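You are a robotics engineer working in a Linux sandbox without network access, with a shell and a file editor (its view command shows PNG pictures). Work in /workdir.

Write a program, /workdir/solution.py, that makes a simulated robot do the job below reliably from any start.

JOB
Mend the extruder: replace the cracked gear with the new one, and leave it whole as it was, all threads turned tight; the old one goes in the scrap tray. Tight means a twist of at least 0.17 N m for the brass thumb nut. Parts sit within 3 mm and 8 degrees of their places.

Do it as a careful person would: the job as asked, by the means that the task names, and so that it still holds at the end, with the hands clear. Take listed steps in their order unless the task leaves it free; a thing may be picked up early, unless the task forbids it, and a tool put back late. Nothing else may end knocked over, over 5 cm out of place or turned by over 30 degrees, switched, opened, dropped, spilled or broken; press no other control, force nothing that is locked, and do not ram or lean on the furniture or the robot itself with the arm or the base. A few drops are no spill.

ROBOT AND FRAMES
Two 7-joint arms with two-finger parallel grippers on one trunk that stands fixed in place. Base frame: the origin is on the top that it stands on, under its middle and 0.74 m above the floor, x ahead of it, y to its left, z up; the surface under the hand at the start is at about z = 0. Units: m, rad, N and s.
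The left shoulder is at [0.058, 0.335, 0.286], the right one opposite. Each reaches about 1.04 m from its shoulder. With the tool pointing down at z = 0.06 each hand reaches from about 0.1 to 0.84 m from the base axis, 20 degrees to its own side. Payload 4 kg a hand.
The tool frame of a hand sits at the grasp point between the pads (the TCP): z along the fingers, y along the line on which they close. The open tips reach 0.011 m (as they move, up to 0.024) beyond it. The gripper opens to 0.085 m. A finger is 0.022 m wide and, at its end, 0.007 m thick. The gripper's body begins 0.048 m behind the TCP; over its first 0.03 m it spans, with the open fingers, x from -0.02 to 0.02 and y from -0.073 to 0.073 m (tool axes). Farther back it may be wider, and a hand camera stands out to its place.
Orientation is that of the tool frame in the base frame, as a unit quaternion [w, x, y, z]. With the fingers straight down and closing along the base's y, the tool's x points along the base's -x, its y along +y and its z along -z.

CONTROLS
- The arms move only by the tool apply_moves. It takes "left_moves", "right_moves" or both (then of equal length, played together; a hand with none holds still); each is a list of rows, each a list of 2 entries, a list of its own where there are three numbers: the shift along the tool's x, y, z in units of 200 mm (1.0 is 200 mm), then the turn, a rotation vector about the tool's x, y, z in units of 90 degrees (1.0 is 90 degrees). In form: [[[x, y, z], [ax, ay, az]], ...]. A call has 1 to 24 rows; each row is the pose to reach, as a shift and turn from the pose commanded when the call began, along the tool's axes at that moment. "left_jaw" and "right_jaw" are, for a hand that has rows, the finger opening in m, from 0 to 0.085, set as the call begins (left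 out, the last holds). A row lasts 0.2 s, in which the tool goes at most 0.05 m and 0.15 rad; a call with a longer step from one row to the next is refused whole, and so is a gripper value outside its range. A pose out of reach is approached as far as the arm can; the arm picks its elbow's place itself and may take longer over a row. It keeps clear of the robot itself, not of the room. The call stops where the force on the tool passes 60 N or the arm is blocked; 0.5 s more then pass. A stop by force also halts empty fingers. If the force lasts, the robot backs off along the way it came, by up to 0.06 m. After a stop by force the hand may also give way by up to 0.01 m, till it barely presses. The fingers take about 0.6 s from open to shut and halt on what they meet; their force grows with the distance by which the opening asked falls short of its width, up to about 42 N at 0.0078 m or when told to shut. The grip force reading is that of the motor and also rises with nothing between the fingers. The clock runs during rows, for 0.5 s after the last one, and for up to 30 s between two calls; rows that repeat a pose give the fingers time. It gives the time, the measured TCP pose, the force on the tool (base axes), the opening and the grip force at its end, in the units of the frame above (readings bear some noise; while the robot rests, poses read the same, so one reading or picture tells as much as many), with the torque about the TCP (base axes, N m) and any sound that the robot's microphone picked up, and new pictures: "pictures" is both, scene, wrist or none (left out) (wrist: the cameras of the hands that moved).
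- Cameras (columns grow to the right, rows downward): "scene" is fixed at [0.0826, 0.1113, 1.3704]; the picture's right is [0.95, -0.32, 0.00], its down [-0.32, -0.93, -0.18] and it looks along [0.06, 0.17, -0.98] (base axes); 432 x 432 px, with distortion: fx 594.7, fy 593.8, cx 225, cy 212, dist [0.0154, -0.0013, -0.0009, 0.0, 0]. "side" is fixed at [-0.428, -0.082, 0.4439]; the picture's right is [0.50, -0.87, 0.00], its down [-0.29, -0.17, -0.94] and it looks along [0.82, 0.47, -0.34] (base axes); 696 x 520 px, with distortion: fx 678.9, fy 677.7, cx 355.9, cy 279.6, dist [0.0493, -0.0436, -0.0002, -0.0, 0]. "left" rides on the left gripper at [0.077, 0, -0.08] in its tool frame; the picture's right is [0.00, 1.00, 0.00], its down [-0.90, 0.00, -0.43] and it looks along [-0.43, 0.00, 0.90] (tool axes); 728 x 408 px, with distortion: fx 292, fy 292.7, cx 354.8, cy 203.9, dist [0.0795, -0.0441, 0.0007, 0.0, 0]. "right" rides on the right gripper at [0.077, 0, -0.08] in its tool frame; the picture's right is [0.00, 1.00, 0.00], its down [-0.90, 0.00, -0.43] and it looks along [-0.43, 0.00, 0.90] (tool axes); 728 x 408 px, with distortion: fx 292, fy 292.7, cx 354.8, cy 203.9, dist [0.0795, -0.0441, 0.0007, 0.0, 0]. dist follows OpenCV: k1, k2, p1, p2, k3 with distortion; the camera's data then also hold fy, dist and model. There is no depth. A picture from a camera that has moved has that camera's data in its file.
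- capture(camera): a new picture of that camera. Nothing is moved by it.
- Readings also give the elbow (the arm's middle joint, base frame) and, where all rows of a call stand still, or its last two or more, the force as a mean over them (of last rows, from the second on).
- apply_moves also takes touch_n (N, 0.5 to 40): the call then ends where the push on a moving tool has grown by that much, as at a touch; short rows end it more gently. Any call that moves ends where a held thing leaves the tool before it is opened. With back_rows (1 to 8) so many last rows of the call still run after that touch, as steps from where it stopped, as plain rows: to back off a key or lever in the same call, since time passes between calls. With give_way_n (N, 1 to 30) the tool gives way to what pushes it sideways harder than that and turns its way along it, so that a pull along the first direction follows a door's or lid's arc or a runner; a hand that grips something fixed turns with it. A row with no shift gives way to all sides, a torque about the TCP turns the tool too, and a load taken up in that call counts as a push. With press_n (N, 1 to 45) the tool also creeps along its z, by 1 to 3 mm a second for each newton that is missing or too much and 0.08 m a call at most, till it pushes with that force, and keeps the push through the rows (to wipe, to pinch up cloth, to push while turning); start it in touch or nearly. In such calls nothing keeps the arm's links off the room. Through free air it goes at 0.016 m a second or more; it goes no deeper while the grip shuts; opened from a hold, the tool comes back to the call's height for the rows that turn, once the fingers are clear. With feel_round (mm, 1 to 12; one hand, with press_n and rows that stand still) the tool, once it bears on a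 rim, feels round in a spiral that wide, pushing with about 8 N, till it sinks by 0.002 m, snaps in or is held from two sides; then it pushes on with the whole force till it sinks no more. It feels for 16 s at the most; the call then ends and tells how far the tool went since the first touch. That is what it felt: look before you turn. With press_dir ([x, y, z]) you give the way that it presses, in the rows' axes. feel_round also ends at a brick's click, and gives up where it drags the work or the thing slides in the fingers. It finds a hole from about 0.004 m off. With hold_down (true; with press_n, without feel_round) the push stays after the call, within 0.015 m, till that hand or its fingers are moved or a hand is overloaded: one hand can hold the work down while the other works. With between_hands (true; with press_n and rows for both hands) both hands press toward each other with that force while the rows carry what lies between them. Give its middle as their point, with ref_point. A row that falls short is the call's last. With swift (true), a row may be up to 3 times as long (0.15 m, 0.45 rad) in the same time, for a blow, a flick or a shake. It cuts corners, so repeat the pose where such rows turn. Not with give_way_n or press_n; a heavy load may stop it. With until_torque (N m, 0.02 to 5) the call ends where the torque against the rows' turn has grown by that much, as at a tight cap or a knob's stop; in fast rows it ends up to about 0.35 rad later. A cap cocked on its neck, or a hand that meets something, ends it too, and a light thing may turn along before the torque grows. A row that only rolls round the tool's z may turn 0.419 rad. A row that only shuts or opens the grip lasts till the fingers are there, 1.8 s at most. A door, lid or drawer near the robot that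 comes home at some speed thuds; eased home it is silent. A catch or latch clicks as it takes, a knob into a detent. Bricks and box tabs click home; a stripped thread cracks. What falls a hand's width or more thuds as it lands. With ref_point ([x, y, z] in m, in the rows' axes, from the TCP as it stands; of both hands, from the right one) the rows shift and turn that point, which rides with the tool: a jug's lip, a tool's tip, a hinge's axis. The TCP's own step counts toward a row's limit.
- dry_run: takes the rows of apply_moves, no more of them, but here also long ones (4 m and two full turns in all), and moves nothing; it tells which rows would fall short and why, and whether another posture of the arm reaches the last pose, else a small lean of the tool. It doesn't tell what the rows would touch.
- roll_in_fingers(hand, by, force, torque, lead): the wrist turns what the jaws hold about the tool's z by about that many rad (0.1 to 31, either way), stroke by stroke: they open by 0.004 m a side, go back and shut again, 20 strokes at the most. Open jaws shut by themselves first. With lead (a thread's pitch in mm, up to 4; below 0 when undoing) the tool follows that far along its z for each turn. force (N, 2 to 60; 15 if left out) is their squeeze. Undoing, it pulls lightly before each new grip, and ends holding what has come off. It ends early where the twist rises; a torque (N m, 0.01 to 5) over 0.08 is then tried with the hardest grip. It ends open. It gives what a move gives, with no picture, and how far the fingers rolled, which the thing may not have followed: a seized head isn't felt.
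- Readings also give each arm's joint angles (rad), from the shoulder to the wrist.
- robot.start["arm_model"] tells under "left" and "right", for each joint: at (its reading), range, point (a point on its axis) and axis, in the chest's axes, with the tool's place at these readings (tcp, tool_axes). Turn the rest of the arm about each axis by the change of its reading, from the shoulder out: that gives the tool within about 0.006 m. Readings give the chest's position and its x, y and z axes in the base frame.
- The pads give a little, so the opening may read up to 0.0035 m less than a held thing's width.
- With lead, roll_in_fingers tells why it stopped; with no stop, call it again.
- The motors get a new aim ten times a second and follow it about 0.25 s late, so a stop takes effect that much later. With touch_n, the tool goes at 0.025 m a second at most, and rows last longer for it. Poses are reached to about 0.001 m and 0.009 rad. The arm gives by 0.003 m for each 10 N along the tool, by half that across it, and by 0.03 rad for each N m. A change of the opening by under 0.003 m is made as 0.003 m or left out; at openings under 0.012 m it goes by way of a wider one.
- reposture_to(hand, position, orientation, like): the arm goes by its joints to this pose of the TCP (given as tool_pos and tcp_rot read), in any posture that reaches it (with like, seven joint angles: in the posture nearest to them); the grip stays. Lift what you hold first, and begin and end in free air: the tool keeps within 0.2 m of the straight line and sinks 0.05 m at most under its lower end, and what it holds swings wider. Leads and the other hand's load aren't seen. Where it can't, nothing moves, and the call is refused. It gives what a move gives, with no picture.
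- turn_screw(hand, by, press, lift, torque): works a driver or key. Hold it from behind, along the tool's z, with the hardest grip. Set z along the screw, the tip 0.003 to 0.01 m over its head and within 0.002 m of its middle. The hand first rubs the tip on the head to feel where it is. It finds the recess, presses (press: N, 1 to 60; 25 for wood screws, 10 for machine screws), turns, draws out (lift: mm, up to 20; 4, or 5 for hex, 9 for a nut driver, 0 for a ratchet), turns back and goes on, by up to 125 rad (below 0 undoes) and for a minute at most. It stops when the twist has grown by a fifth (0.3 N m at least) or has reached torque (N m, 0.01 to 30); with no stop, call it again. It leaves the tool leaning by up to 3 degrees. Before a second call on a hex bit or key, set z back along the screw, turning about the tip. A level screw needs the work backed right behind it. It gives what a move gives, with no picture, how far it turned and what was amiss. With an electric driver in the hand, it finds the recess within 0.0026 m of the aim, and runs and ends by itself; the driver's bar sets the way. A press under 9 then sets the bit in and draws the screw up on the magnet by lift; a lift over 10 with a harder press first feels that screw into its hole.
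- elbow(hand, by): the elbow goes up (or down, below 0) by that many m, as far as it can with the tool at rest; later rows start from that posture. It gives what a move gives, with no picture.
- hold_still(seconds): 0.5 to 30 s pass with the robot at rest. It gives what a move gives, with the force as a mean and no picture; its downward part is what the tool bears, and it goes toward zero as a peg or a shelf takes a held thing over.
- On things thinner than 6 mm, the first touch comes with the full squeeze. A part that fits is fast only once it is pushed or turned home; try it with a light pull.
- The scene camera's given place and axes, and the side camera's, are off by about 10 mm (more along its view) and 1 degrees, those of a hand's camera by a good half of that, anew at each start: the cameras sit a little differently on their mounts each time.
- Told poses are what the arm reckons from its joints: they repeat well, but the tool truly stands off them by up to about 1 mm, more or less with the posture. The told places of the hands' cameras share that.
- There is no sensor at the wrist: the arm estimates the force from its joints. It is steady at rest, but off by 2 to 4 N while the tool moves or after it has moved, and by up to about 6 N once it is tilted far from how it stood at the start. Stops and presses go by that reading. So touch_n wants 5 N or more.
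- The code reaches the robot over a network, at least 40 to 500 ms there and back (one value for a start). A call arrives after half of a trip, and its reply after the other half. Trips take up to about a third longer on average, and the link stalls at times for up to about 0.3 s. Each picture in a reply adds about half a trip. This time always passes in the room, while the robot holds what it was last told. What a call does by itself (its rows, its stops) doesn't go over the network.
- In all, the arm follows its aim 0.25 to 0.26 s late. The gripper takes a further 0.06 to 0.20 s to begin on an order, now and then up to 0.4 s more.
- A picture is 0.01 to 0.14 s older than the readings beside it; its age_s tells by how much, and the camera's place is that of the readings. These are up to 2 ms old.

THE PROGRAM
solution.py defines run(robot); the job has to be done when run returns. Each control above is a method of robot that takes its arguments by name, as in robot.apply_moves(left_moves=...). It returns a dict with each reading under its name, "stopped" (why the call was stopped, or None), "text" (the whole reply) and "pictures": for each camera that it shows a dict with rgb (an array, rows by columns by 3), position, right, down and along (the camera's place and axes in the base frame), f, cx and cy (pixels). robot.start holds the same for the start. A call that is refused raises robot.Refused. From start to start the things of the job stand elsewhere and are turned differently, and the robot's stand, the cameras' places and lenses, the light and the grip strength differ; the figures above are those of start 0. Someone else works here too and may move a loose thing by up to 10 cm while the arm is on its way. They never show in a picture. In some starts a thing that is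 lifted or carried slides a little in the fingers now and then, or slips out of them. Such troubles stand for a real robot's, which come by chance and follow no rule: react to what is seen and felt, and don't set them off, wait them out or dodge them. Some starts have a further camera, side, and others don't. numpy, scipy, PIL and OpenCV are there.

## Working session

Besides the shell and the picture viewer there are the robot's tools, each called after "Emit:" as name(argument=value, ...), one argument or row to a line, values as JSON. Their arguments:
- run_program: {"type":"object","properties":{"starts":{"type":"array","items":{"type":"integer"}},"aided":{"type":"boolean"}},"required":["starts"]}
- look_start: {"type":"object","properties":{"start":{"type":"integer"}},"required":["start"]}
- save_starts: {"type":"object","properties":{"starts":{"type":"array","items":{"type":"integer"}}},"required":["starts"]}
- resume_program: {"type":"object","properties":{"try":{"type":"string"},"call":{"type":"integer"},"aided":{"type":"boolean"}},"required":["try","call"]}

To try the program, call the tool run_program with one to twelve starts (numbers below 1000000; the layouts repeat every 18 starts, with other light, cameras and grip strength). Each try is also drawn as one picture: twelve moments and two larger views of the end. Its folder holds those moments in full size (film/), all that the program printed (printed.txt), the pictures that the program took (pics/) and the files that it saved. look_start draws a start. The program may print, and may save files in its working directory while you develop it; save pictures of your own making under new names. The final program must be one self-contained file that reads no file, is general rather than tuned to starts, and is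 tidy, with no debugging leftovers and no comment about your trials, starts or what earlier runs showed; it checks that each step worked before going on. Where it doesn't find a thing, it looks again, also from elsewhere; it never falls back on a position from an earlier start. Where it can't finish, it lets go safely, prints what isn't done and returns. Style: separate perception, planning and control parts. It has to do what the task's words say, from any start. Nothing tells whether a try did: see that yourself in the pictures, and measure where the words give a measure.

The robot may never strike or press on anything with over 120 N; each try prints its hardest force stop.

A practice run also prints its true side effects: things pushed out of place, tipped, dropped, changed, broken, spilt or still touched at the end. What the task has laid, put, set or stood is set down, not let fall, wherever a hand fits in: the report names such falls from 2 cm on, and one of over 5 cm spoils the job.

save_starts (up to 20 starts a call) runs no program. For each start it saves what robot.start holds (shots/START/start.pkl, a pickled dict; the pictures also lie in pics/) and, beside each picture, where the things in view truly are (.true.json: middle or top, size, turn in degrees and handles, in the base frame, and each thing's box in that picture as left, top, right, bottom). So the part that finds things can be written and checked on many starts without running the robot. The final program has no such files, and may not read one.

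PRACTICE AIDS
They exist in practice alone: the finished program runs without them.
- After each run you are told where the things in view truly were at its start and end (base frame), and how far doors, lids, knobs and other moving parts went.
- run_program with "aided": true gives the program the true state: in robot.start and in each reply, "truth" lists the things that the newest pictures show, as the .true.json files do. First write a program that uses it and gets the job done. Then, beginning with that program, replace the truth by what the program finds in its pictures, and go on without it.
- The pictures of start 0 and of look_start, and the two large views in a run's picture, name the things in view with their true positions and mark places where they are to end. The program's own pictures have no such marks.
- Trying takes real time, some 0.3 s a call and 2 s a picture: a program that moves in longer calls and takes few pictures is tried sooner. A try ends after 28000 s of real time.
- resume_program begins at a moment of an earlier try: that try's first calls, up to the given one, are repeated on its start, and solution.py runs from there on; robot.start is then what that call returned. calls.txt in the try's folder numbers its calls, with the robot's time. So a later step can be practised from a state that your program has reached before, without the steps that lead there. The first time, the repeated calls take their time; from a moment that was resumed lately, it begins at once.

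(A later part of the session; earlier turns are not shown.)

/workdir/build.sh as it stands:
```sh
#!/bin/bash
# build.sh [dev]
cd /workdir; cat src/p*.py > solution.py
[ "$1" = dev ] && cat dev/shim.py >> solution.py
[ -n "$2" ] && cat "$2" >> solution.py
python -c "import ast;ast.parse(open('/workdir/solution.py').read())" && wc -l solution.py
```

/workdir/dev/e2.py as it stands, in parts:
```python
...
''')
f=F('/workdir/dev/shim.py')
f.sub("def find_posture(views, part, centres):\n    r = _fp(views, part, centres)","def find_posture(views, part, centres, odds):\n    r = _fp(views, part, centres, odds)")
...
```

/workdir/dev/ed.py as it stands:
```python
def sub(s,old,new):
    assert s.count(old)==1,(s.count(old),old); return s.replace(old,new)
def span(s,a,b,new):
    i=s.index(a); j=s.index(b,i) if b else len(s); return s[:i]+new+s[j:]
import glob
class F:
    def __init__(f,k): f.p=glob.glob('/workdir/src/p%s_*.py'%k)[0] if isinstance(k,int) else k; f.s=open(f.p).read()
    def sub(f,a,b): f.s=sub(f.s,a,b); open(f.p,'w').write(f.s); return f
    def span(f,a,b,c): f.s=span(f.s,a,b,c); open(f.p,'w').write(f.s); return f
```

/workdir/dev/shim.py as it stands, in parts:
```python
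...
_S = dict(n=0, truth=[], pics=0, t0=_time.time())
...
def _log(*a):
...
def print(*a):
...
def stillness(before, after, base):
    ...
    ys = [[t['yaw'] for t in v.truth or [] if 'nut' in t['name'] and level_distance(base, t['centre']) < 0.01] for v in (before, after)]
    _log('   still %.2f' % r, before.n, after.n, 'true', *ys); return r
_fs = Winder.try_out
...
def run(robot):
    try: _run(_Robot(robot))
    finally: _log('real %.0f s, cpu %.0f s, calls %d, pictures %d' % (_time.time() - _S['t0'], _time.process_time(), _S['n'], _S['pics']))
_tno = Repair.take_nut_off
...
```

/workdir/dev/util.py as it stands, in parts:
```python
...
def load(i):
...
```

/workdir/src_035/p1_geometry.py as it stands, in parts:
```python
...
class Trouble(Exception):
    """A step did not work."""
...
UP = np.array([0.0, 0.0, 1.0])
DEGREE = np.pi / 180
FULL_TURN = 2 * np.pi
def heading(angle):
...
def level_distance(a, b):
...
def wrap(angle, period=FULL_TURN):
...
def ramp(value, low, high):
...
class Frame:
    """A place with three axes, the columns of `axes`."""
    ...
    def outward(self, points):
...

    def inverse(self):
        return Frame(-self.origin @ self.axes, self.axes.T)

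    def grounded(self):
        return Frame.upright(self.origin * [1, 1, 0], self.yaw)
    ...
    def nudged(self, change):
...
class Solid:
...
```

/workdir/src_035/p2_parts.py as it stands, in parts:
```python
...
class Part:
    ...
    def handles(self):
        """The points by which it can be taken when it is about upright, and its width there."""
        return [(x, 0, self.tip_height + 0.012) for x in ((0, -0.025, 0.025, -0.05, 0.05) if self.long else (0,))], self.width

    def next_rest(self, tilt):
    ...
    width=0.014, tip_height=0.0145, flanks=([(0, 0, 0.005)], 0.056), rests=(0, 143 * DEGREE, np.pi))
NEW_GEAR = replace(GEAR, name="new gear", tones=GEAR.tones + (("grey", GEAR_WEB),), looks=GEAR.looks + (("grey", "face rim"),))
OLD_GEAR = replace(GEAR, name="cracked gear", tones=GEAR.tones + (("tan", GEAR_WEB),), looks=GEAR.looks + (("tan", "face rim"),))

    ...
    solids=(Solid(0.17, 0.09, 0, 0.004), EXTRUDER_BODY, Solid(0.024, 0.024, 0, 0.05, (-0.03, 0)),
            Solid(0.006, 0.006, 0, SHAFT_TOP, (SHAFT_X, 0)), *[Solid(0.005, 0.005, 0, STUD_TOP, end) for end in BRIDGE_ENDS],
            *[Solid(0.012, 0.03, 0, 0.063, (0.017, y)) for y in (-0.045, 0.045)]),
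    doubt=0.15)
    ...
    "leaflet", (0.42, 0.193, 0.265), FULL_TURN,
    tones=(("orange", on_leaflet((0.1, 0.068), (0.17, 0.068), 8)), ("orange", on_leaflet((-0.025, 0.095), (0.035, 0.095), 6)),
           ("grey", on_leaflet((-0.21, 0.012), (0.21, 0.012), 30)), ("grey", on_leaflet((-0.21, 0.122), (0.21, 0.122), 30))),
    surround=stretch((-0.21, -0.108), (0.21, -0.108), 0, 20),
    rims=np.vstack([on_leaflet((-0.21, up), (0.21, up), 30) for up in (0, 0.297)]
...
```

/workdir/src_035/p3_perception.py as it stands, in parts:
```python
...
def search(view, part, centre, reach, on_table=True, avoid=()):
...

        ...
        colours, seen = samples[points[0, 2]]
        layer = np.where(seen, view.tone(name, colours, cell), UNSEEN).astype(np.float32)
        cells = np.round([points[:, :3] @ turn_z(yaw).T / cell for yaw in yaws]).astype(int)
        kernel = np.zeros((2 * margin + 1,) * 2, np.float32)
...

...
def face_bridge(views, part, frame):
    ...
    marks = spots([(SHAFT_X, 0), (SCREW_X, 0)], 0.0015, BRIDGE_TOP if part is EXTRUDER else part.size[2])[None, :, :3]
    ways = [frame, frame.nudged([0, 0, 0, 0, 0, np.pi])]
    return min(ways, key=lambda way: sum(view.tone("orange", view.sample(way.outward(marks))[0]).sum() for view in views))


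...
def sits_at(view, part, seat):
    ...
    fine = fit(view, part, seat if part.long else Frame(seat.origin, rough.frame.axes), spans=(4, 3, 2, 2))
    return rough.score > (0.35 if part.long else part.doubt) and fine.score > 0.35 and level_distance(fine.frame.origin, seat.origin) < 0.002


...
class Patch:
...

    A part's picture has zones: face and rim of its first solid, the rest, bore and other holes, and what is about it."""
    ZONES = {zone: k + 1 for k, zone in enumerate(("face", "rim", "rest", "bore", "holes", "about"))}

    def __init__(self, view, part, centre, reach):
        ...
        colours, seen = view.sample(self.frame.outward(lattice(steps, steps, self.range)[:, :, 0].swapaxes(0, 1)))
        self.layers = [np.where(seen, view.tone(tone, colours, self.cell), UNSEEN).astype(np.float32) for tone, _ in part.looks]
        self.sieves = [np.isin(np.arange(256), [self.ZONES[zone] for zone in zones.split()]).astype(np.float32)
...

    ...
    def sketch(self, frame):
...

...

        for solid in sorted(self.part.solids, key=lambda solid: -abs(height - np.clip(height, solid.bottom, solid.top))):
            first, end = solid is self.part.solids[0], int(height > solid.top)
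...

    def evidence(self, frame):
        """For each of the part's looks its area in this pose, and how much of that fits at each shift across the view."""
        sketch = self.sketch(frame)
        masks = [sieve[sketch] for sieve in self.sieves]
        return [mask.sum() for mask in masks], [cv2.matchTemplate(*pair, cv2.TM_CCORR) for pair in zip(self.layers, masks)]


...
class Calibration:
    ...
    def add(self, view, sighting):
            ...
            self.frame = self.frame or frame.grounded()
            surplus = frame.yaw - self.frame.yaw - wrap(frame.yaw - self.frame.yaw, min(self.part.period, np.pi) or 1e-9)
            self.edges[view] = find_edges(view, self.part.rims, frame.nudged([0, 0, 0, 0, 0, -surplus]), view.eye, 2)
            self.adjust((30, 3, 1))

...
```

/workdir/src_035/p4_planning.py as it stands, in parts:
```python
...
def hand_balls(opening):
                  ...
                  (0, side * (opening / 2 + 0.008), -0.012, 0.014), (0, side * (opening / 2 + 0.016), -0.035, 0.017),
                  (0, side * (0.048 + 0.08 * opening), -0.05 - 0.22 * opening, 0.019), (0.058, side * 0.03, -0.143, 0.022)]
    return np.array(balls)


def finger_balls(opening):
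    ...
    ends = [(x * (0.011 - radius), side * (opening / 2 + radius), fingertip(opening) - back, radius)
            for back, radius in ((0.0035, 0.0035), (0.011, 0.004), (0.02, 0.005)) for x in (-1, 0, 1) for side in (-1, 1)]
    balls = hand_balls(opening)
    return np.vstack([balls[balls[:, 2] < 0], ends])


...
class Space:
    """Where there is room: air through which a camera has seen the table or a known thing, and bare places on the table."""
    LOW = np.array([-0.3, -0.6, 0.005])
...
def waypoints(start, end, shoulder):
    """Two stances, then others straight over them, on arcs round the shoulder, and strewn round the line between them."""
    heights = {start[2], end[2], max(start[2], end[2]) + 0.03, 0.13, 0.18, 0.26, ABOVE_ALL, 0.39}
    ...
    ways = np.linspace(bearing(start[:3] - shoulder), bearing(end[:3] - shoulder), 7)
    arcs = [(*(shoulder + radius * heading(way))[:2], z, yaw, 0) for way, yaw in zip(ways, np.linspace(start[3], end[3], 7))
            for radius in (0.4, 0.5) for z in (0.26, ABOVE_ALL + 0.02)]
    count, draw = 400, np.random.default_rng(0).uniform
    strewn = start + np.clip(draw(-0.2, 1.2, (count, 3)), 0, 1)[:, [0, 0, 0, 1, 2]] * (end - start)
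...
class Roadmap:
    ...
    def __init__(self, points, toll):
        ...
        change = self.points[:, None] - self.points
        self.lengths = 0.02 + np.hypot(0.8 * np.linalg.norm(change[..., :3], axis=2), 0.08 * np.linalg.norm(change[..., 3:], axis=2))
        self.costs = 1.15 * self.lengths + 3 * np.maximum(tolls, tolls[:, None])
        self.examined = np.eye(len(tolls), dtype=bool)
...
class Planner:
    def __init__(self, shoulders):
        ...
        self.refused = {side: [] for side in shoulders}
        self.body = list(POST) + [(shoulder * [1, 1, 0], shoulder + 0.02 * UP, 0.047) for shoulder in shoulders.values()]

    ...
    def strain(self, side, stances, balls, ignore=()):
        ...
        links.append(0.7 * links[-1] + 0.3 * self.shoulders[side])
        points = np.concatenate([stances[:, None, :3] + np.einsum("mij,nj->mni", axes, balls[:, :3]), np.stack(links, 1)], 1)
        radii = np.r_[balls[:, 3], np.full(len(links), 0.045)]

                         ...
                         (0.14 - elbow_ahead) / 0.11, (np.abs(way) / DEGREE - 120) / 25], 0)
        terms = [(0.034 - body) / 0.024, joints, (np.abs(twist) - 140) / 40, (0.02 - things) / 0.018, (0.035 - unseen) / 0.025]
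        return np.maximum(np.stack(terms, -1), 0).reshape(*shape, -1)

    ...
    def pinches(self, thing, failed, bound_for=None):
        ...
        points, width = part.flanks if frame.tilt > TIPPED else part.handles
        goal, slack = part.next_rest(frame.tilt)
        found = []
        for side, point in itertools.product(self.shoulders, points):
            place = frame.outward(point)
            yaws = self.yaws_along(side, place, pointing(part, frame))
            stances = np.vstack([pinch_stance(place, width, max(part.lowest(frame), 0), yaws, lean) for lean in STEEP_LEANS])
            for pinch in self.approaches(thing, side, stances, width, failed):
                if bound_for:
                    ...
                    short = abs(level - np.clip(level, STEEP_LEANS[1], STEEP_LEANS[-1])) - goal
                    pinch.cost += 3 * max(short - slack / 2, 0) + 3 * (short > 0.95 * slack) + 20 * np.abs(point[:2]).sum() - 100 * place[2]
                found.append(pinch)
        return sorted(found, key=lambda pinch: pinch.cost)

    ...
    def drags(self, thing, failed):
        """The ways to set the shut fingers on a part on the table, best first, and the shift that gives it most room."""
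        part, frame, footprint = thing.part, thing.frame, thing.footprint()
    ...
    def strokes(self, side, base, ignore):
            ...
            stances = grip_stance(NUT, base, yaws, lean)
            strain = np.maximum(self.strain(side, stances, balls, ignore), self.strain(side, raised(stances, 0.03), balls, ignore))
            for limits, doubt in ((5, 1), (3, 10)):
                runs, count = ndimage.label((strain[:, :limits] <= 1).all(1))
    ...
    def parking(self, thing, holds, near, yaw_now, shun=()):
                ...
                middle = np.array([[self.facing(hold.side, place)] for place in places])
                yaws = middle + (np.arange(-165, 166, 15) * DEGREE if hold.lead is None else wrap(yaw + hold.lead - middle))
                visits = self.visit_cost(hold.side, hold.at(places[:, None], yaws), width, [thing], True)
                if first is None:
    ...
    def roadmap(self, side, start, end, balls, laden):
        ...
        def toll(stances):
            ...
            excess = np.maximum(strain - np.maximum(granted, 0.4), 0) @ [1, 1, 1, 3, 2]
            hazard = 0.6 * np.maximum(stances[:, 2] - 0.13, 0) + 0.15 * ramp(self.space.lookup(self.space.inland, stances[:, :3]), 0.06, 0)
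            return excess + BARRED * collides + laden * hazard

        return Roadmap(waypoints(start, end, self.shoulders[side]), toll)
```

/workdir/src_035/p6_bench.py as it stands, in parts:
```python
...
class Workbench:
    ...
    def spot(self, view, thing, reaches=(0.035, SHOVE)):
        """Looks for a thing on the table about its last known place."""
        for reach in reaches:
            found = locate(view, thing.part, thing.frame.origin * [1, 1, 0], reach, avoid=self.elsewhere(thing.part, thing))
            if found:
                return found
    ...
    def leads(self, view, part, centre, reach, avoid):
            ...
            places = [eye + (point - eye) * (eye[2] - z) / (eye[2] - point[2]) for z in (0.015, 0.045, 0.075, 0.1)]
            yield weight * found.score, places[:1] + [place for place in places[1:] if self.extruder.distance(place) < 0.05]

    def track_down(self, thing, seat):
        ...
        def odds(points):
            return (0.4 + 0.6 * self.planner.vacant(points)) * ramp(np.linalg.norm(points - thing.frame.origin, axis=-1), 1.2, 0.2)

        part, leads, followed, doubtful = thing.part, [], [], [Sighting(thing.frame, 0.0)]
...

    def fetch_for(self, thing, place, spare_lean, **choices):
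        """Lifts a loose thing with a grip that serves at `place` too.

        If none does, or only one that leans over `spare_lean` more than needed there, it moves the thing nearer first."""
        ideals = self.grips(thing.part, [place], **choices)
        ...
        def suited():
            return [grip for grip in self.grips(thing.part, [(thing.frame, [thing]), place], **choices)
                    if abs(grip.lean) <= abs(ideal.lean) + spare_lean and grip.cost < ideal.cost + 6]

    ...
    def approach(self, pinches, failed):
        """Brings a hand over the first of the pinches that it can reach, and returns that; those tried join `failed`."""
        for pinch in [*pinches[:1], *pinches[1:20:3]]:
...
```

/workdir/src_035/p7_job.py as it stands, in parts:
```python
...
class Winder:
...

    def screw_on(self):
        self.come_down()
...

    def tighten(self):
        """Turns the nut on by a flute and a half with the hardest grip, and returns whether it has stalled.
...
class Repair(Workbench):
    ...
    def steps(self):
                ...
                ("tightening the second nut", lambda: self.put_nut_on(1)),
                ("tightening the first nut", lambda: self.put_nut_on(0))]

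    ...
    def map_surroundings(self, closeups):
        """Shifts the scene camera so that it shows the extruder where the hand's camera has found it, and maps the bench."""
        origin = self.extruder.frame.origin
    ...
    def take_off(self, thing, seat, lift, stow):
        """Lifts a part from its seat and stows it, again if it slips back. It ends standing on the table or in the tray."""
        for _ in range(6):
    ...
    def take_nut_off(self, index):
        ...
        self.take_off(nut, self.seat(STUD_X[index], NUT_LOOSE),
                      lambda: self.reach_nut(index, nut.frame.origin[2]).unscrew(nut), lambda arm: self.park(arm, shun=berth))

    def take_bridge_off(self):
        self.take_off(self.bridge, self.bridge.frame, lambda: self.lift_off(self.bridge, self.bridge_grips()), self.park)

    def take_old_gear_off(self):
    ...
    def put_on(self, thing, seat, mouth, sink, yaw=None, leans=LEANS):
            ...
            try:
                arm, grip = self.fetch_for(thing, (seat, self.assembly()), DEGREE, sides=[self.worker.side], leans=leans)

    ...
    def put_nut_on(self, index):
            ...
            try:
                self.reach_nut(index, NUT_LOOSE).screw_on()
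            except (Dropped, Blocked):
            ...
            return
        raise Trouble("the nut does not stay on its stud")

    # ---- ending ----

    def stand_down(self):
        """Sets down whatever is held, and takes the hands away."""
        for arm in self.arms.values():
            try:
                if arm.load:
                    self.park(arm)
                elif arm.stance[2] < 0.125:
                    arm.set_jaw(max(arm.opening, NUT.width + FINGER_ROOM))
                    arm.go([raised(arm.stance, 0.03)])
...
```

Emit:
resume_program(
  try="038_start304",
  call=256,
  aided=true,
)

```text
start 304: the program ran to its end; ended at 857 s after 201 calls; force stops 0; side effects: none; picture: runs/040_start304/film.png
truly, at the start (base frame, m): gear middle [0.286, 0.322, 0.013], turned -24.0 degrees; idler bridge middle [0.082, 0.17, 0.055], turned -134.0 degrees; brass thumb nut middle [0.121, 0.21, 0.078], turned -134.0 degrees; brass thumb nut middle [0.043, 0.13, 0.078], turned -134.0 degrees; cracked gear middle [0.076, 0.164, 0.052], turned -134.0 degrees; tray top [0.298, 0.477, 0.004], turned -50.0 degrees; leaflet middle [0.436, 0.014, 0.133], turned -140.0 degrees; scrap tray middle [0.298, 0.477, 0.015], turned -50.0 degrees
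truly, at the end (base frame, m): gear middle [0.076, 0.165, 0.052], turned -37.0 degrees; idler bridge middle [0.081, 0.17, 0.055], turned -134.0 degrees; brass thumb nut middle [0.121, 0.21, 0.078], turned -166.0 degrees; brass thumb nut middle [0.043, 0.13, 0.078], turned -104.0 degrees; cracked gear middle [0.297, 0.477, 0.017], turned 138.0 degrees; tray top [0.298, 0.477, 0.004], turned -50.0 degrees; leaflet middle [0.436, 0.014, 0.133], turned -140.0 degrees
14]), ('brass', 0.079, -88.0, [0.072, 0.086])]
(18) SAMPLE  g43 t0.28 [('idler', 0.055, -134.0, [0.038, 0.072]), ('brass', 0.007, -54.0, [0.0, 0.014]), ('brass', 0.079, -88.0, [0.072, 0.086])]
(25) SAMPLE  g42 t0.14 [('idler', 0.055, -134.0, [0.038, 0.072]), ('brass', 0.007, -54.0, [0.0, 0.014]), ('brass', 0.079, -88.0, [0.072, 0.086])]
(109) SAMPLE nut 1 before [('idler', 0.055, -134.0, [0.038, 0.072]), ('brass', 0.078, -165.0, [0.071, 0.085]), ('brass', 0.079, -88.0, [0.071, 0.086])
(116) SAMPLE  g21 t0.06 [('idler', 0.055, -134.0, [0.038, 0.072]), ('brass', 0.078, -165.0, [0.071, 0.085]), ('brass', 0.078, -88.0, [0.071, 0.086])]
(123) SAMPLE  g21 t0.23 [('idler', 0.055, -134.0, [0.038, 0.072]), ('brass', 0.078, -165.0, [0.071, 0.085]), ('brass', 0.078, -89.0, [0.071, 0.086])]
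(130) SAMPLE  g42 t0.34 [('idler', 0.055, -134.0, [0.038, 0.071]), ('brass', 0.078, -165.0, [0.071, 0.085]), ('brass', 0.078, -98.0, [0.071, 0.085])]
(137) SAMPLE  g42 t0.15 [('idler', 0.055, -134.0, [0.038, 0.071]), ('brass', 0.078, -165.0, [0.071, 0.085]), ('brass', 0.078, -103.0, [0.071, 0.085])]
(144) SAMPLE  g42 t0.09 [('idler', 0.055, -134.0, [0.038, 0.071]), ('brass', 0.078, -165.0, [0.071, 0.085]), ('brass', 0.078, -103.0, [0.071, 0.085])]
(150) SAMPLE nut 0 before [('idler', 0.055, -134.0, [0.038, 0.071]), ('brass', 0.078, -165.0, [0.071, 0.085]), ('brass', 0.078, -103.0, [0.071, 0.085]
(156) SAMPLE  g21 t0.23 [('idler', 0.055, -134.0, [0.038, 0.071]), ('brass', 0.078, -165.0, [0.071, 0.085]), ('brass', 0.078, -103.0, [0.071, 0.085])]
(163) SAMPLE  g42 t0.43 [('idler', 0.055, -134.0, [0.038, 0.071]), ('brass', 0.078, -165.0, [0.071, 0.085]), ('brass', 0.078, -103.0, [0.071, 0.085])]
(170) SAMPLE  g42 t0.46 [('idler', 0.055, -134.0, [0.038, 0.071]), ('brass', 0.078, -166.0, [0.071, 0.085]), ('brass', 0.078, -103.0, [0.071, 0.085])]
(176) SAMPLE nut 1 before [('idler', 0.055, -134.0, [0.038, 0.071]), ('brass', 0.078, -166.0, [0.071, 0.085]), ('brass', 0.078, -103.0, [0.071, 0.085]
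(183) SAMPLE  g19 t-0.03 [('idler', 0.055, -134.0, [0.038, 0.071]), ('brass', 0.078, -166.0, [0.071, 0.085]), ('brass', 0.078, -103.0, [0.071, 0.085])
(190) SAMPLE  g41 t0.13 [('idler', 0.055, -134.0, [0.038, 0.071]), ('brass', 0.078, -166.0, [0.071, 0.085]), ('brass', 0.078, -104.0, [0.071, 0.085])]
(197) SAMPLE  g42 t-0.04 [('idler', 0.055, -134.0, [0.038, 0.071]), ('brass', 0.078, -166.0, [0.071, 0.085]), ('brass', 0.078, -104.0, [0.071, 0.085])
(201) real 623 s, cpu 2 s, calls 201, pictures 28
```

```bash
cd /workdir && ls runs | tail -1; grep -h "still\|SAMPLE" runs/040*/log.txt | grep -v hold_still
```

```text
040_start304
SAMPLE nut 1 before [('idler', 0.055, -134.0, [0.038, 0.072]), ('brass', 0.007, -54.0, [0.0, 0.014]), ('brass', 0.079, -87.0, [0.072, 0.086])]
SAMPLE  g21 t0.19 [('idler', 0.055, -134.0, [0.038, 0.072]), ('brass', 0.007, -54.0, [0.0, 0.014]), ('brass', 0.079, -88.0, [0.072, 0.086])]
SAMPLE  g43 t0.28 [('idler', 0.055, -134.0, [0.038, 0.072]), ('brass', 0.007, -54.0, [0.0, 0.014]), ('brass', 0.079, -88.0, [0.072, 0.086])]
SAMPLE  g42 t0.14 [('idler', 0.055, -134.0, [0.038, 0.072]), ('brass', 0.007, -54.0, [0.0, 0.014]), ('brass', 0.079, -88.0, [0.072, 0.086])]
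   still -0.78 79 84 true [-150.0] [-164.0]
   still 0.96 89 94 true [-164.0] [-164.0]
   still 0.68 97 102 true [-164.0] [-165.0]
SAMPLE nut 1 before [('idler', 0.055, -134.0, [0.038, 0.072]), ('brass', 0.078, -165.0, [0.071, 0.085]), ('brass', 0.079, -88.0, [0.071, 0.086])]
SAMPLE  g21 t0.06 [('idler', 0.055, -134.0, [0.038, 0.072]), ('brass', 0.078, -165.0, [0.071, 0.085]), ('brass', 0.078, -88.0, [0.071, 0.086])]
SAMPLE  g21 t0.23 [('idler', 0.055, -134.0, [0.038, 0.072]), ('brass', 0.078, -165.0, [0.071, 0.085]), ('brass', 0.078, -89.0, [0.071, 0.086])]
SAMPLE  g42 t0.34 [('idler', 0.055, -134.0, [0.038, 0.071]), ('brass', 0.078, -165.0, [0.071, 0.085]), ('brass', 0.078, -98.0, [0.071, 0.085])]
SAMPLE  g42 t0.15 [('idler', 0.055, -134.0, [0.038, 0.071]), ('brass', 0.078, -165.0, [0.071, 0.085]), ('brass', 0.078, -103.0, [0.071, 0.085])]
SAMPLE  g42 t0.09 [('idler', 0.055, -134.0, [0.038, 0.071]), ('brass', 0.078, -165.0, [0.071, 0.085]), ('brass', 0.078, -103.0, [0.071, 0.085])]
SAMPLE nut 0 before [('idler', 0.055, -134.0, [0.038, 0.071]), ('brass', 0.078, -165.0, [0.071, 0.085]), ('brass', 0.078, -103.0, [0.071, 0.085])]
SAMPLE  g21 t0.23 [('idler', 0.055, -134.0, [0.038, 0.071]), ('brass', 0.078, -165.0, [0.071, 0.085]), ('brass', 0.078, -103.0, [0.071, 0.085])]
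SAMPLE  g42 t0.43 [('idler', 0.055, -134.0, [0.038, 0.071]), ('brass', 0.078, -165.0, [0.071, 0.085]), ('brass', 0.078, -103.0, [0.071, 0.085])]
SAMPLE  g42 t0.46 [('idler', 0.055, -134.0, [0.038, 0.071]), ('brass', 0.078, -166.0, [0.071, 0.085]), ('brass', 0.078, -103.0, [0.071, 0.085])]
SAMPLE nut 1 before [('idler', 0.055, -134.0, [0.038, 0.071]), ('brass', 0.078, -166.0, [0.071, 0.085]), ('brass', 0.078, -103.0, [0.071, 0.085])]
SAMPLE  g19 t-0.03 [('idler', 0.055, -134.0, [0.038, 0.071]), ('brass', 0.078, -166.0, [0.071, 0.085]), ('brass', 0.078, -103.0, [0.071, 0.085])]
SAMPLE  g41 t0.13 [('idler', 0.055, -134.0, [0.038, 0.071]), ('brass', 0.078, -166.0, [0.071, 0.085]), ('brass', 0.078, -104.0, [0.071, 0.085])]
SAMPLE  g42 t-0.04 [('idler', 0.055, -134.0, [0.038, 0.071]), ('brass', 0.078, -166.0, [0.071, 0.085]), ('brass', 0.078, -104.0, [0.071, 0.085])]
```

```bash
cd /workdir && cd dev && grep -n "inverse" *.py | head -5; python - <<'EOF'
from ed import F
F(1).sub('''    def inverse(self):
        return Frame(-self.origin @ self.axes, self.axes.T)

''', '')
f = F(2)
f.sub('''        return [(x, 0, self.tip_height + 0.012) for x in ((0, -0.025, 0.025, -0.05, 0.05) if self.long else (0,))], self.width
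''', '''        along = (0, -0.025, 0.025, -0.05, 0.05) if self.long else (0,)
        return [(x, 0, self.tip_height + 0.012) for x in along], self.width
''')
f.sub('''GEAR_WEB),), looks=GEAR.looks + (("grey"''', '''GEAR_WEB),),
                   looks=GEAR.looks + (("grey"''')
f.sub('''GEAR_WEB),), looks=GEAR.looks + (("tan"''', '''GEAR_WEB),),
                   looks=GEAR.looks + (("tan"''')
f.sub('''(SHAFT_X, 0)), *[Solid(0.005''', '''(SHAFT_X, 0)),
            *[Solid(0.005''')
f.sub('''0.068), 8)), ("orange"''', '''0.068), 8)),
           ("orange"''')
f.sub('''0.012), 30)), ("grey"''', '''0.012), 30)),
           ("grey"''')
f = F(3)
f.sub('''    ways = [frame, frame.nudged([0, 0, 0, 0, 0, np.pi])]
    return min(ways, key=lambda way: sum(view.tone("orange", view.sample(way.outward(marks))[0]).sum() for view in views))
''', '''
    def plainness(way):
        return sum(view.tone("orange", view.sample(way.outward(marks))[0]).sum() for view in views)

    return min([frame, frame.nudged([0, 0, 0, 0, 0, np.pi])], key=plainness)
''')
f.sub('''    return rough.score > (0.35 if part.long else part.doubt) and fine.score > 0.35 and level_distance(fine.frame.origin, seat.origin) < 0.002
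''', '''    seen = rough.score > (0.35 if part.long else part.doubt) and fine.score > 0.35
    return seen and level_distance(fine.frame.origin, seat.origin) < 0.002
''')
f.sub('''A part's picture has zones: face and rim of its first solid, the rest, bore and other holes, and what is about it."""''',
      '''Its zones are the face and rim of the first solid, the rest, the bore and other holes, and what is about it."""''')
f.sub('''UNSEEN).astype(np.float32) for tone, _ in part.looks]''', '''UNSEEN).astype(np.float32)
                       for tone, _ in part.looks]''')
f.sub('''key=lambda solid: -abs(height - np.clip(height, solid.bottom, solid.top))):''', '''key=lambda each: -abs(height - np.clip(height, each.bottom, each.top))):''')
f.sub('''"""For each of the part's looks its area in this pose, and how much of that fits at each shift across the view."""''',
      '''"""For each of the part's looks its area in this pose, and how much of that fits at each shift."""''')
f.sub('''        return [mask.sum() for mask in masks], [cv2.matchTemplate(*pair, cv2.TM_CCORR) for pair in zip(self.layers, masks)]
''', '''        fits = [cv2.matchTemplate(layer, mask, cv2.TM_CCORR) for layer, mask in zip(self.layers, masks)]
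        return [mask.sum() for mask in masks], fits
''')
f.sub('''            surplus = frame.yaw - self.frame.yaw - wrap(frame.yaw - self.frame.yaw, min(self.part.period, np.pi) or 1e-9)
''', '''            turned = frame.yaw - self.frame.yaw
            surplus = turned - wrap(turned, min(self.part.period, np.pi) or 1e-9)
''')
f = F(4)
f.sub('''0.019), (0.058, side * 0.03, -0.143, 0.022)]''', '''0.019),
                  (0.058, side * 0.03, -0.143, 0.022)]''')
f.sub('''(0.02, 0.005)) for x in (-1, 0, 1)''', '''(0.02, 0.005))
            for x in (-1, 0, 1)''')
f.sub('''"""Where there is room: air through which a camera has seen the table or a known thing, and bare places on the table."""''',
      '''"""Where there is room: bare places on the table, and air through which it or a known thing has been seen."""''')
f.sub('''"""Two stances, then others straight over them, on arcs round the shoulder, and strewn round the line between them."""''',
      '''"""Two stances, then others over them, on arcs round the shoulder, and strewn round the line between them."""''')
f.sub('''    arcs = [(*(shoulder + radius * heading(way))[:2], z, yaw, 0) for way, yaw in zip(ways, np.linspace(start[3], end[3], 7))
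''', '''    arcs = [(*(shoulder + radius * heading(way))[:2], z, yaw, 0)
            for way, yaw in zip(ways, np.linspace(start[3], end[3], 7))
''')
f.sub('''        self.lengths = 0.02 + np.hypot(0.8 * np.linalg.norm(change[..., :3], axis=2), 0.08 * np.linalg.norm(change[..., 3:], axis=2))
''', '''        self.lengths = 0.02 + np.linalg.norm(change * [0.8, 0.8, 0.8, 0.08, 0.08], axis=2)
''')
f.sub('''self.body = list(POST) + [(shoulder * [1, 1, 0], shoulder + 0.02 * UP, 0.047) for shoulder in shoulders.values()]''',
      '''self.body = list(POST) + [(top * [1, 1, 0], top + 0.02 * UP, 0.047) for top in shoulders.values()]''')
f.sub('''        points = np.concatenate([stances[:, None, :3] + np.einsum("mij,nj->mni", axes, balls[:, :3]), np.stack(links, 1)], 1)
''', '''        hand = stances[:, None, :3] + np.einsum("mij,nj->mni", axes, balls[:, :3])
        points = np.concatenate([hand, np.stack(links, 1)], 1)
''')
f.sub('''(np.abs(twist) - 140) / 40, (0.02 - things)''', '''(np.abs(twist) - 140) / 40,
                 (0.02 - things)''')
f.sub('''            stances = np.vstack([pinch_stance(place, width, max(part.lowest(frame), 0), yaws, lean) for lean in STEEP_LEANS])
''', '''            stances = np.vstack([pinch_stance(place, width, floor, yaws, lean) for lean in STEEP_LEANS])
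''')
f.sub('''        goal, slack = part.next_rest(frame.tilt)
        found = []
''', '''        goal, slack = part.next_rest(frame.tilt)
        floor, found = max(part.lowest(frame), 0), []
''')
f.sub('''                    pinch.cost += 3 * max(short - slack / 2, 0) + 3 * (short > 0.95 * slack) + 20 * np.abs(point[:2]).sum() - 100 * place[2]
''', '''                    pinch.cost += 3 * max(short - slack / 2, 0) + 3 * (short > 0.95 * slack)
                    pinch.cost += 20 * np.abs(point[:2]).sum() - 100 * place[2]
''')
f.sub('''"""The ways to set the shut fingers on a part on the table, best first, and the shift that gives it most room."""''',
      '''"""The ways to set the shut fingers on a part, best first, and the shift that gives it most room."""''')
f.sub('''            strain = np.maximum(self.strain(side, stances, balls, ignore), self.strain(side, raised(stances, 0.03), balls, ignore))
''', '''            strain = np.max([self.strain(side, raised(stances, lift), balls, ignore) for lift in (0, 0.03)], 0)
''')
f.sub('''                yaws = middle + (np.arange(-165, 166, 15) * DEGREE if hold.lead is None else wrap(yaw + hold.lead - middle))
''', '''                twists = np.arange(-165, 166, 15) * DEGREE if hold.lead is None else wrap(yaw + hold.lead - middle)
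                yaws = middle + twists
''')
f.sub('''            hazard = 0.6 * np.maximum(stances[:, 2] - 0.13, 0) + 0.15 * ramp(self.space.lookup(self.space.inland, stances[:, :3]), 0.06, 0)
''', '''            inland = self.space.lookup(self.space.inland, stances[:, :3])
            hazard = 0.6 * np.maximum(stances[:, 2] - 0.13, 0) + 0.15 * ramp(inland, 0.06, 0)
''')
f.sub('''self.shoulders[side]), toll)
''', '''self.shoulders[side]), toll)

''')
f = F(6)
f.sub('''        for reach in reaches:
            found = locate(view, thing.part, thing.frame.origin * [1, 1, 0], reach, avoid=self.elsewhere(thing.part, thing))
''', '''        avoid = self.elsewhere(thing.part, thing)
        for reach in reaches:
            found = locate(view, thing.part, thing.frame.origin * [1, 1, 0], reach, avoid=avoid)
''')
f.sub('''            yield weight * found.score, places[:1] + [place for place in places[1:] if self.extruder.distance(place) < 0.05]
''', '''            perched = [place for place in places[1:] if self.extruder.distance(place) < 0.05]
            yield weight * found.score, places[:1] + perched
''')
f.sub('''            return (0.4 + 0.6 * self.planner.vacant(points)) * ramp(np.linalg.norm(points - thing.frame.origin, axis=-1), 1.2, 0.2)
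''', '''            nearness = ramp(np.linalg.norm(points - thing.frame.origin, axis=-1), 1.2, 0.2)
            return (0.4 + 0.6 * self.planner.vacant(points)) * nearness
''')
f.sub('''If none does, or only one that leans over `spare_lean` more than needed there, it moves the thing nearer first."""''',
      '''If none does, or only one that leans `spare_lean` more than needed there, it moves the thing nearer first."""''')
f.sub('''"""Brings a hand over the first of the pinches that it can reach, and returns that; those tried join `failed`."""''',
      '''"""Brings a hand over the first pinch that it can reach, and returns that; those tried join `failed`."""''')
f = F(7)
f.sub('''"""Shifts the scene camera so that it shows the extruder where the hand's camera has found it, and maps the bench."""''',
      '''"""Makes the scene camera agree with the hand's on where the extruder is, and maps the bench."""''')
f.sub('''"""Lifts a part from its seat and stows it, again if it slips back. It ends standing on the table or in the tray."""''',
      '''"""Lifts a part from its seat and stows it on the table or in the tray, again if it slips back."""''')
f.sub('''.unscrew(nut), lambda arm: self.park(arm, shun=berth))''', '''.unscrew(nut),
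                      lambda arm: self.park(arm, shun=berth))''')
f.sub('''        self.take_off(self.bridge, self.bridge.frame, lambda: self.lift_off(self.bridge, self.bridge_grips()), self.park)
''', '''        bridge = self.bridge
        self.take_off(bridge, bridge.frame, lambda: self.lift_off(bridge, self.bridge_grips()), self.park)
''')
f.sub('''self.fetch_for(thing, (seat, self.assembly()), DEGREE, sides=[self.worker.side], leans=leans)''',
      '''self.fetch_for(thing, (seat, self.assembly()), sides=[self.worker.side], leans=leans)''')
f.span('''    def screw_on(self):''', '''    def tighten(self):''', '''    def screw_on(self, loose):
        """Turns the nut on till it stalls twice running; returns whether it did so at once."""
        self.come_down()
        turned = start = self.catch() if loose else self.thread
        while turned < self.thread or not (self.tighten() and self.tighten()):
            if turned > self.thread + 4 * FULL_TURN:
                raise Trouble("the nut does not get tight")
            turned += self.width
            self.wind(-1, LIGHT_GRIP)
        self.swing(self.middle)
        self.arm.go([raised(self.arm.stance, 0.03)])
        return turned == start

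''')
f.sub('''NUT_LOOSE).screw_on()''', '''NUT_LOOSE).screw_on(loose=True)''')
f.sub('''lambda: self.put_nut_on(0))]''', '''lambda: self.put_nut_on(0)),
                ("going over the nuts again", self.go_over_nuts)]''')
f.sub('''        raise Trouble("the nut does not stay on its stud")
''', '''        raise Trouble("the nut does not stay on its stud")

    def go_over_nuts(self):
        """Tightening one nut eases the other, so they are tightened in turn till one no longer yields."""
        index = 1
        for _ in range(6):
            with suppress(Dropped, Blocked):
                if self.reach_nut(index, NUT_TIGHT).screw_on(loose=False):
                    return
                index = 1 - index
        raise Trouble("the nuts do not stay tight")
''')
f = F(6)
f.sub('''def fetch_for(self, thing, place, spare_lean, **choices):''', '''def fetch_for(self, thing, place, **choices):''')
f.sub('''that leans `spare_lean` more than''', '''that leans more than''')
f.sub('''abs(ideal.lean) + spare_lean and''', '''abs(ideal.lean) + DEGREE and''')
EOF
grep -n "fetch_for" ../src/*.py; sed -n 100,125p ../src/p7_job.py; python lint.py 120 v
```

```text
mod.py:20:    return Frame(np.array(pic['position']),axes).carry(CAM_IN_TOOL.inverse())
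t11.py:15:        if extra is not None: v.told=v.told.carry(Frame.upright([0,0,0]).nudged(extra).inverse())
../src/p6_bench.py:346:    def fetch_for(self, thing, place, **choices):
../src/p7_job.py:351:                arm, grip = self.fetch_for(thing, (seat, self.assembly()), sides=[self.worker.side], leans=leans)
                arm.go([raised(arm.stance, 0.02)])
                return arm
            self.thread = known
            arm.release()
        raise Trouble("the nut does not come off")

    def catch(self):
        """Turns the loose nut till its thread holds against a pull; returns how far that surely has gone."""
        turned = 0.0
        for _ in range(int(6 * FULL_TURN / self.width)):
            turned += self.width
            if self.wind(-1, LIGHT_GRIP, pull=bool(turned > FULL_TURN)):
                self.base, turned = np.r_[self.base[:2], NUT_LOOSE], FULL_TURN / 2
            elif turned > FULL_TURN:
                return turned
        raise Trouble("the nut does not catch on its thread")

    def screw_on(self, loose):
        """Turns the nut on till it stalls twice running; returns whether it did so at once."""
        self.come_down()
        turned = start = self.catch() if loose else self.thread
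        while turned < self.thread or not (self.tighten() and self.tighten()):
            if turned > self.thread + 4 * FULL_TURN:
                raise Trouble("the nut does not get tight")
            turned += self.width
            self.wind(-1, LIGHT_GRIP)
```

```bash
cd /workdir && sed -i 's/CAM_IN_TOOL.inverse()/CAM_IN_TOOL.relate(Frame.upright([0,0,0]))/' dev/mod.py; grep -h "until_torque" runs/03[78]*/log.txt | wc -l;  grep -h "until_torque" runs/03[78]*/log.txt | grep -c STOP; for r in runs/03[78]*; do echo -n "$(basename $r): "; grep -h "until_torque" $r/log.txt | grep -o " g[0-9]* " | sort | uniq -c | tr -d '\n' | tr -s ' '; echo; done; python - <<'EOF'
import pickle,glob
for r in sorted(glob.glob('/workdir/runs/038_start*')):
    fs=sorted(glob.glob(r+'/v*.pkl'))
    print(r[-3:],[[t['foot_top_z'] for t in pickle.load(open(f,'rb'))['truth'] if 'nut' in t['name'] or 'bridge' in t['name']] for f in (fs[1],fs[-1])])
EOF
```

```text
123
22
037_start101:  6 g42 
037_start109:  1 g44 5 g45 
037_start200:  1 g41 6 g42 
037_start202:  6 g34 
037_start206:  1 g46 5 g47 
037_start208:  6 g41 
037_start229:  2 g37 3 g38 
037_start235:  1 g43 4 g44 
038_start300:  3 g33 3 g34 
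038_start301:  2 g43 4 g44 
038_start302:  3 g41 4 g42 
038_start304:  7 g42 
038_start305:  6 g42 
038_start306:  5 g39 
038_start307:  5 g33 
038_start308:  7 g47 
038_start309:  6 g37 
038_start310:  1 g44 6 g45 
038_start311:  3 g37 3 g38 
038_start313:  2 g36 6 g37 
300 [[[0.038, 0.072], [0.071, 0.085], [0.071, 0.085]], [[0.038, 0.072], [0.071, 0.085], [0.072, 0.086]]]
301 [[[0.038, 0.072], [0.071, 0.085], [0.071, 0.085]], [[0.038, 0.072], [0.071, 0.085], [0.071, 0.085]]]
302 [[[0.038, 0.072], [0.071, 0.085], [0.071, 0.085]], [[0.038, 0.072], [0.071, 0.085], [0.071, 0.085]]]
304 [[[0.038, 0.072], [0.071, 0.085], [0.071, 0.085]], [[0.038, 0.072], [0.071, 0.085], [0.071, 0.086]]]
305 [[[0.038, 0.072], [0.071, 0.085], [0.071, 0.085]], [[0.038, 0.072], [0.071, 0.085], [0.071, 0.086]]]
306 [[[0.038, 0.072], [0.071, 0.085], [0.071, 0.085]], [[0.038, 0.072], [0.071, 0.085], [0.071, 0.086]]]
307 [[[0.038, 0.072], [0.071, 0.085], [0.071, 0.085]], [[0.038, 0.072], [0.071, 0.085], [0.072, 0.086]]]
308 [[[0.038, 0.072], [0.071, 0.085], [0.071, 0.085]], [[0.038, 0.072], [0.071, 0.085], [0.071, 0.085]]]
309 [[[0.038, 0.072], [0.071, 0.085], [0.071, 0.085]], [[0.038, 0.072], [0.071, 0.085], [0.071, 0.086]]]
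310 [[[0.038, 0.072], [0.071, 0.085], [0.071, 0.085]], [[0.038, 0.072], [0.071, 0.085], [0.071, 0.085]]]
311 [[[0.038, 0.072], [0.071, 0.085], [0.071, 0.085]], [[0.038, 0.072], [0.071, 0.085], [0.072, 0.086]]]
313 [[[0.038, 0.072], [0.071, 0.085], [0.071, 0.085]], [[0.038, 0.072], [0.071, 0.085], [0.072, 0.086]]]
```

```bash
cd /workdir && python - <<'EOF'
import sys; sys.path.insert(0,'dev')
from ed import F
f=F('/workdir/dev/shim.py')
f.sub("_time.process_time(), _S['n'], _S['pics']))","_time.process_time(), _S['n'], _S['pics']), _S.get('tops', ''))")
f.sub("    _log('   still %.2f' % r,","    _S['tops'] = [t['foot_top_z'][1] for t in after.truth or [] if 'nut' in t['name'] or 'bridge' in t['name']]\n    _log('   still %.2f' % r,")
EOF
./build.sh dev
```

```text
2796 solution.py
```

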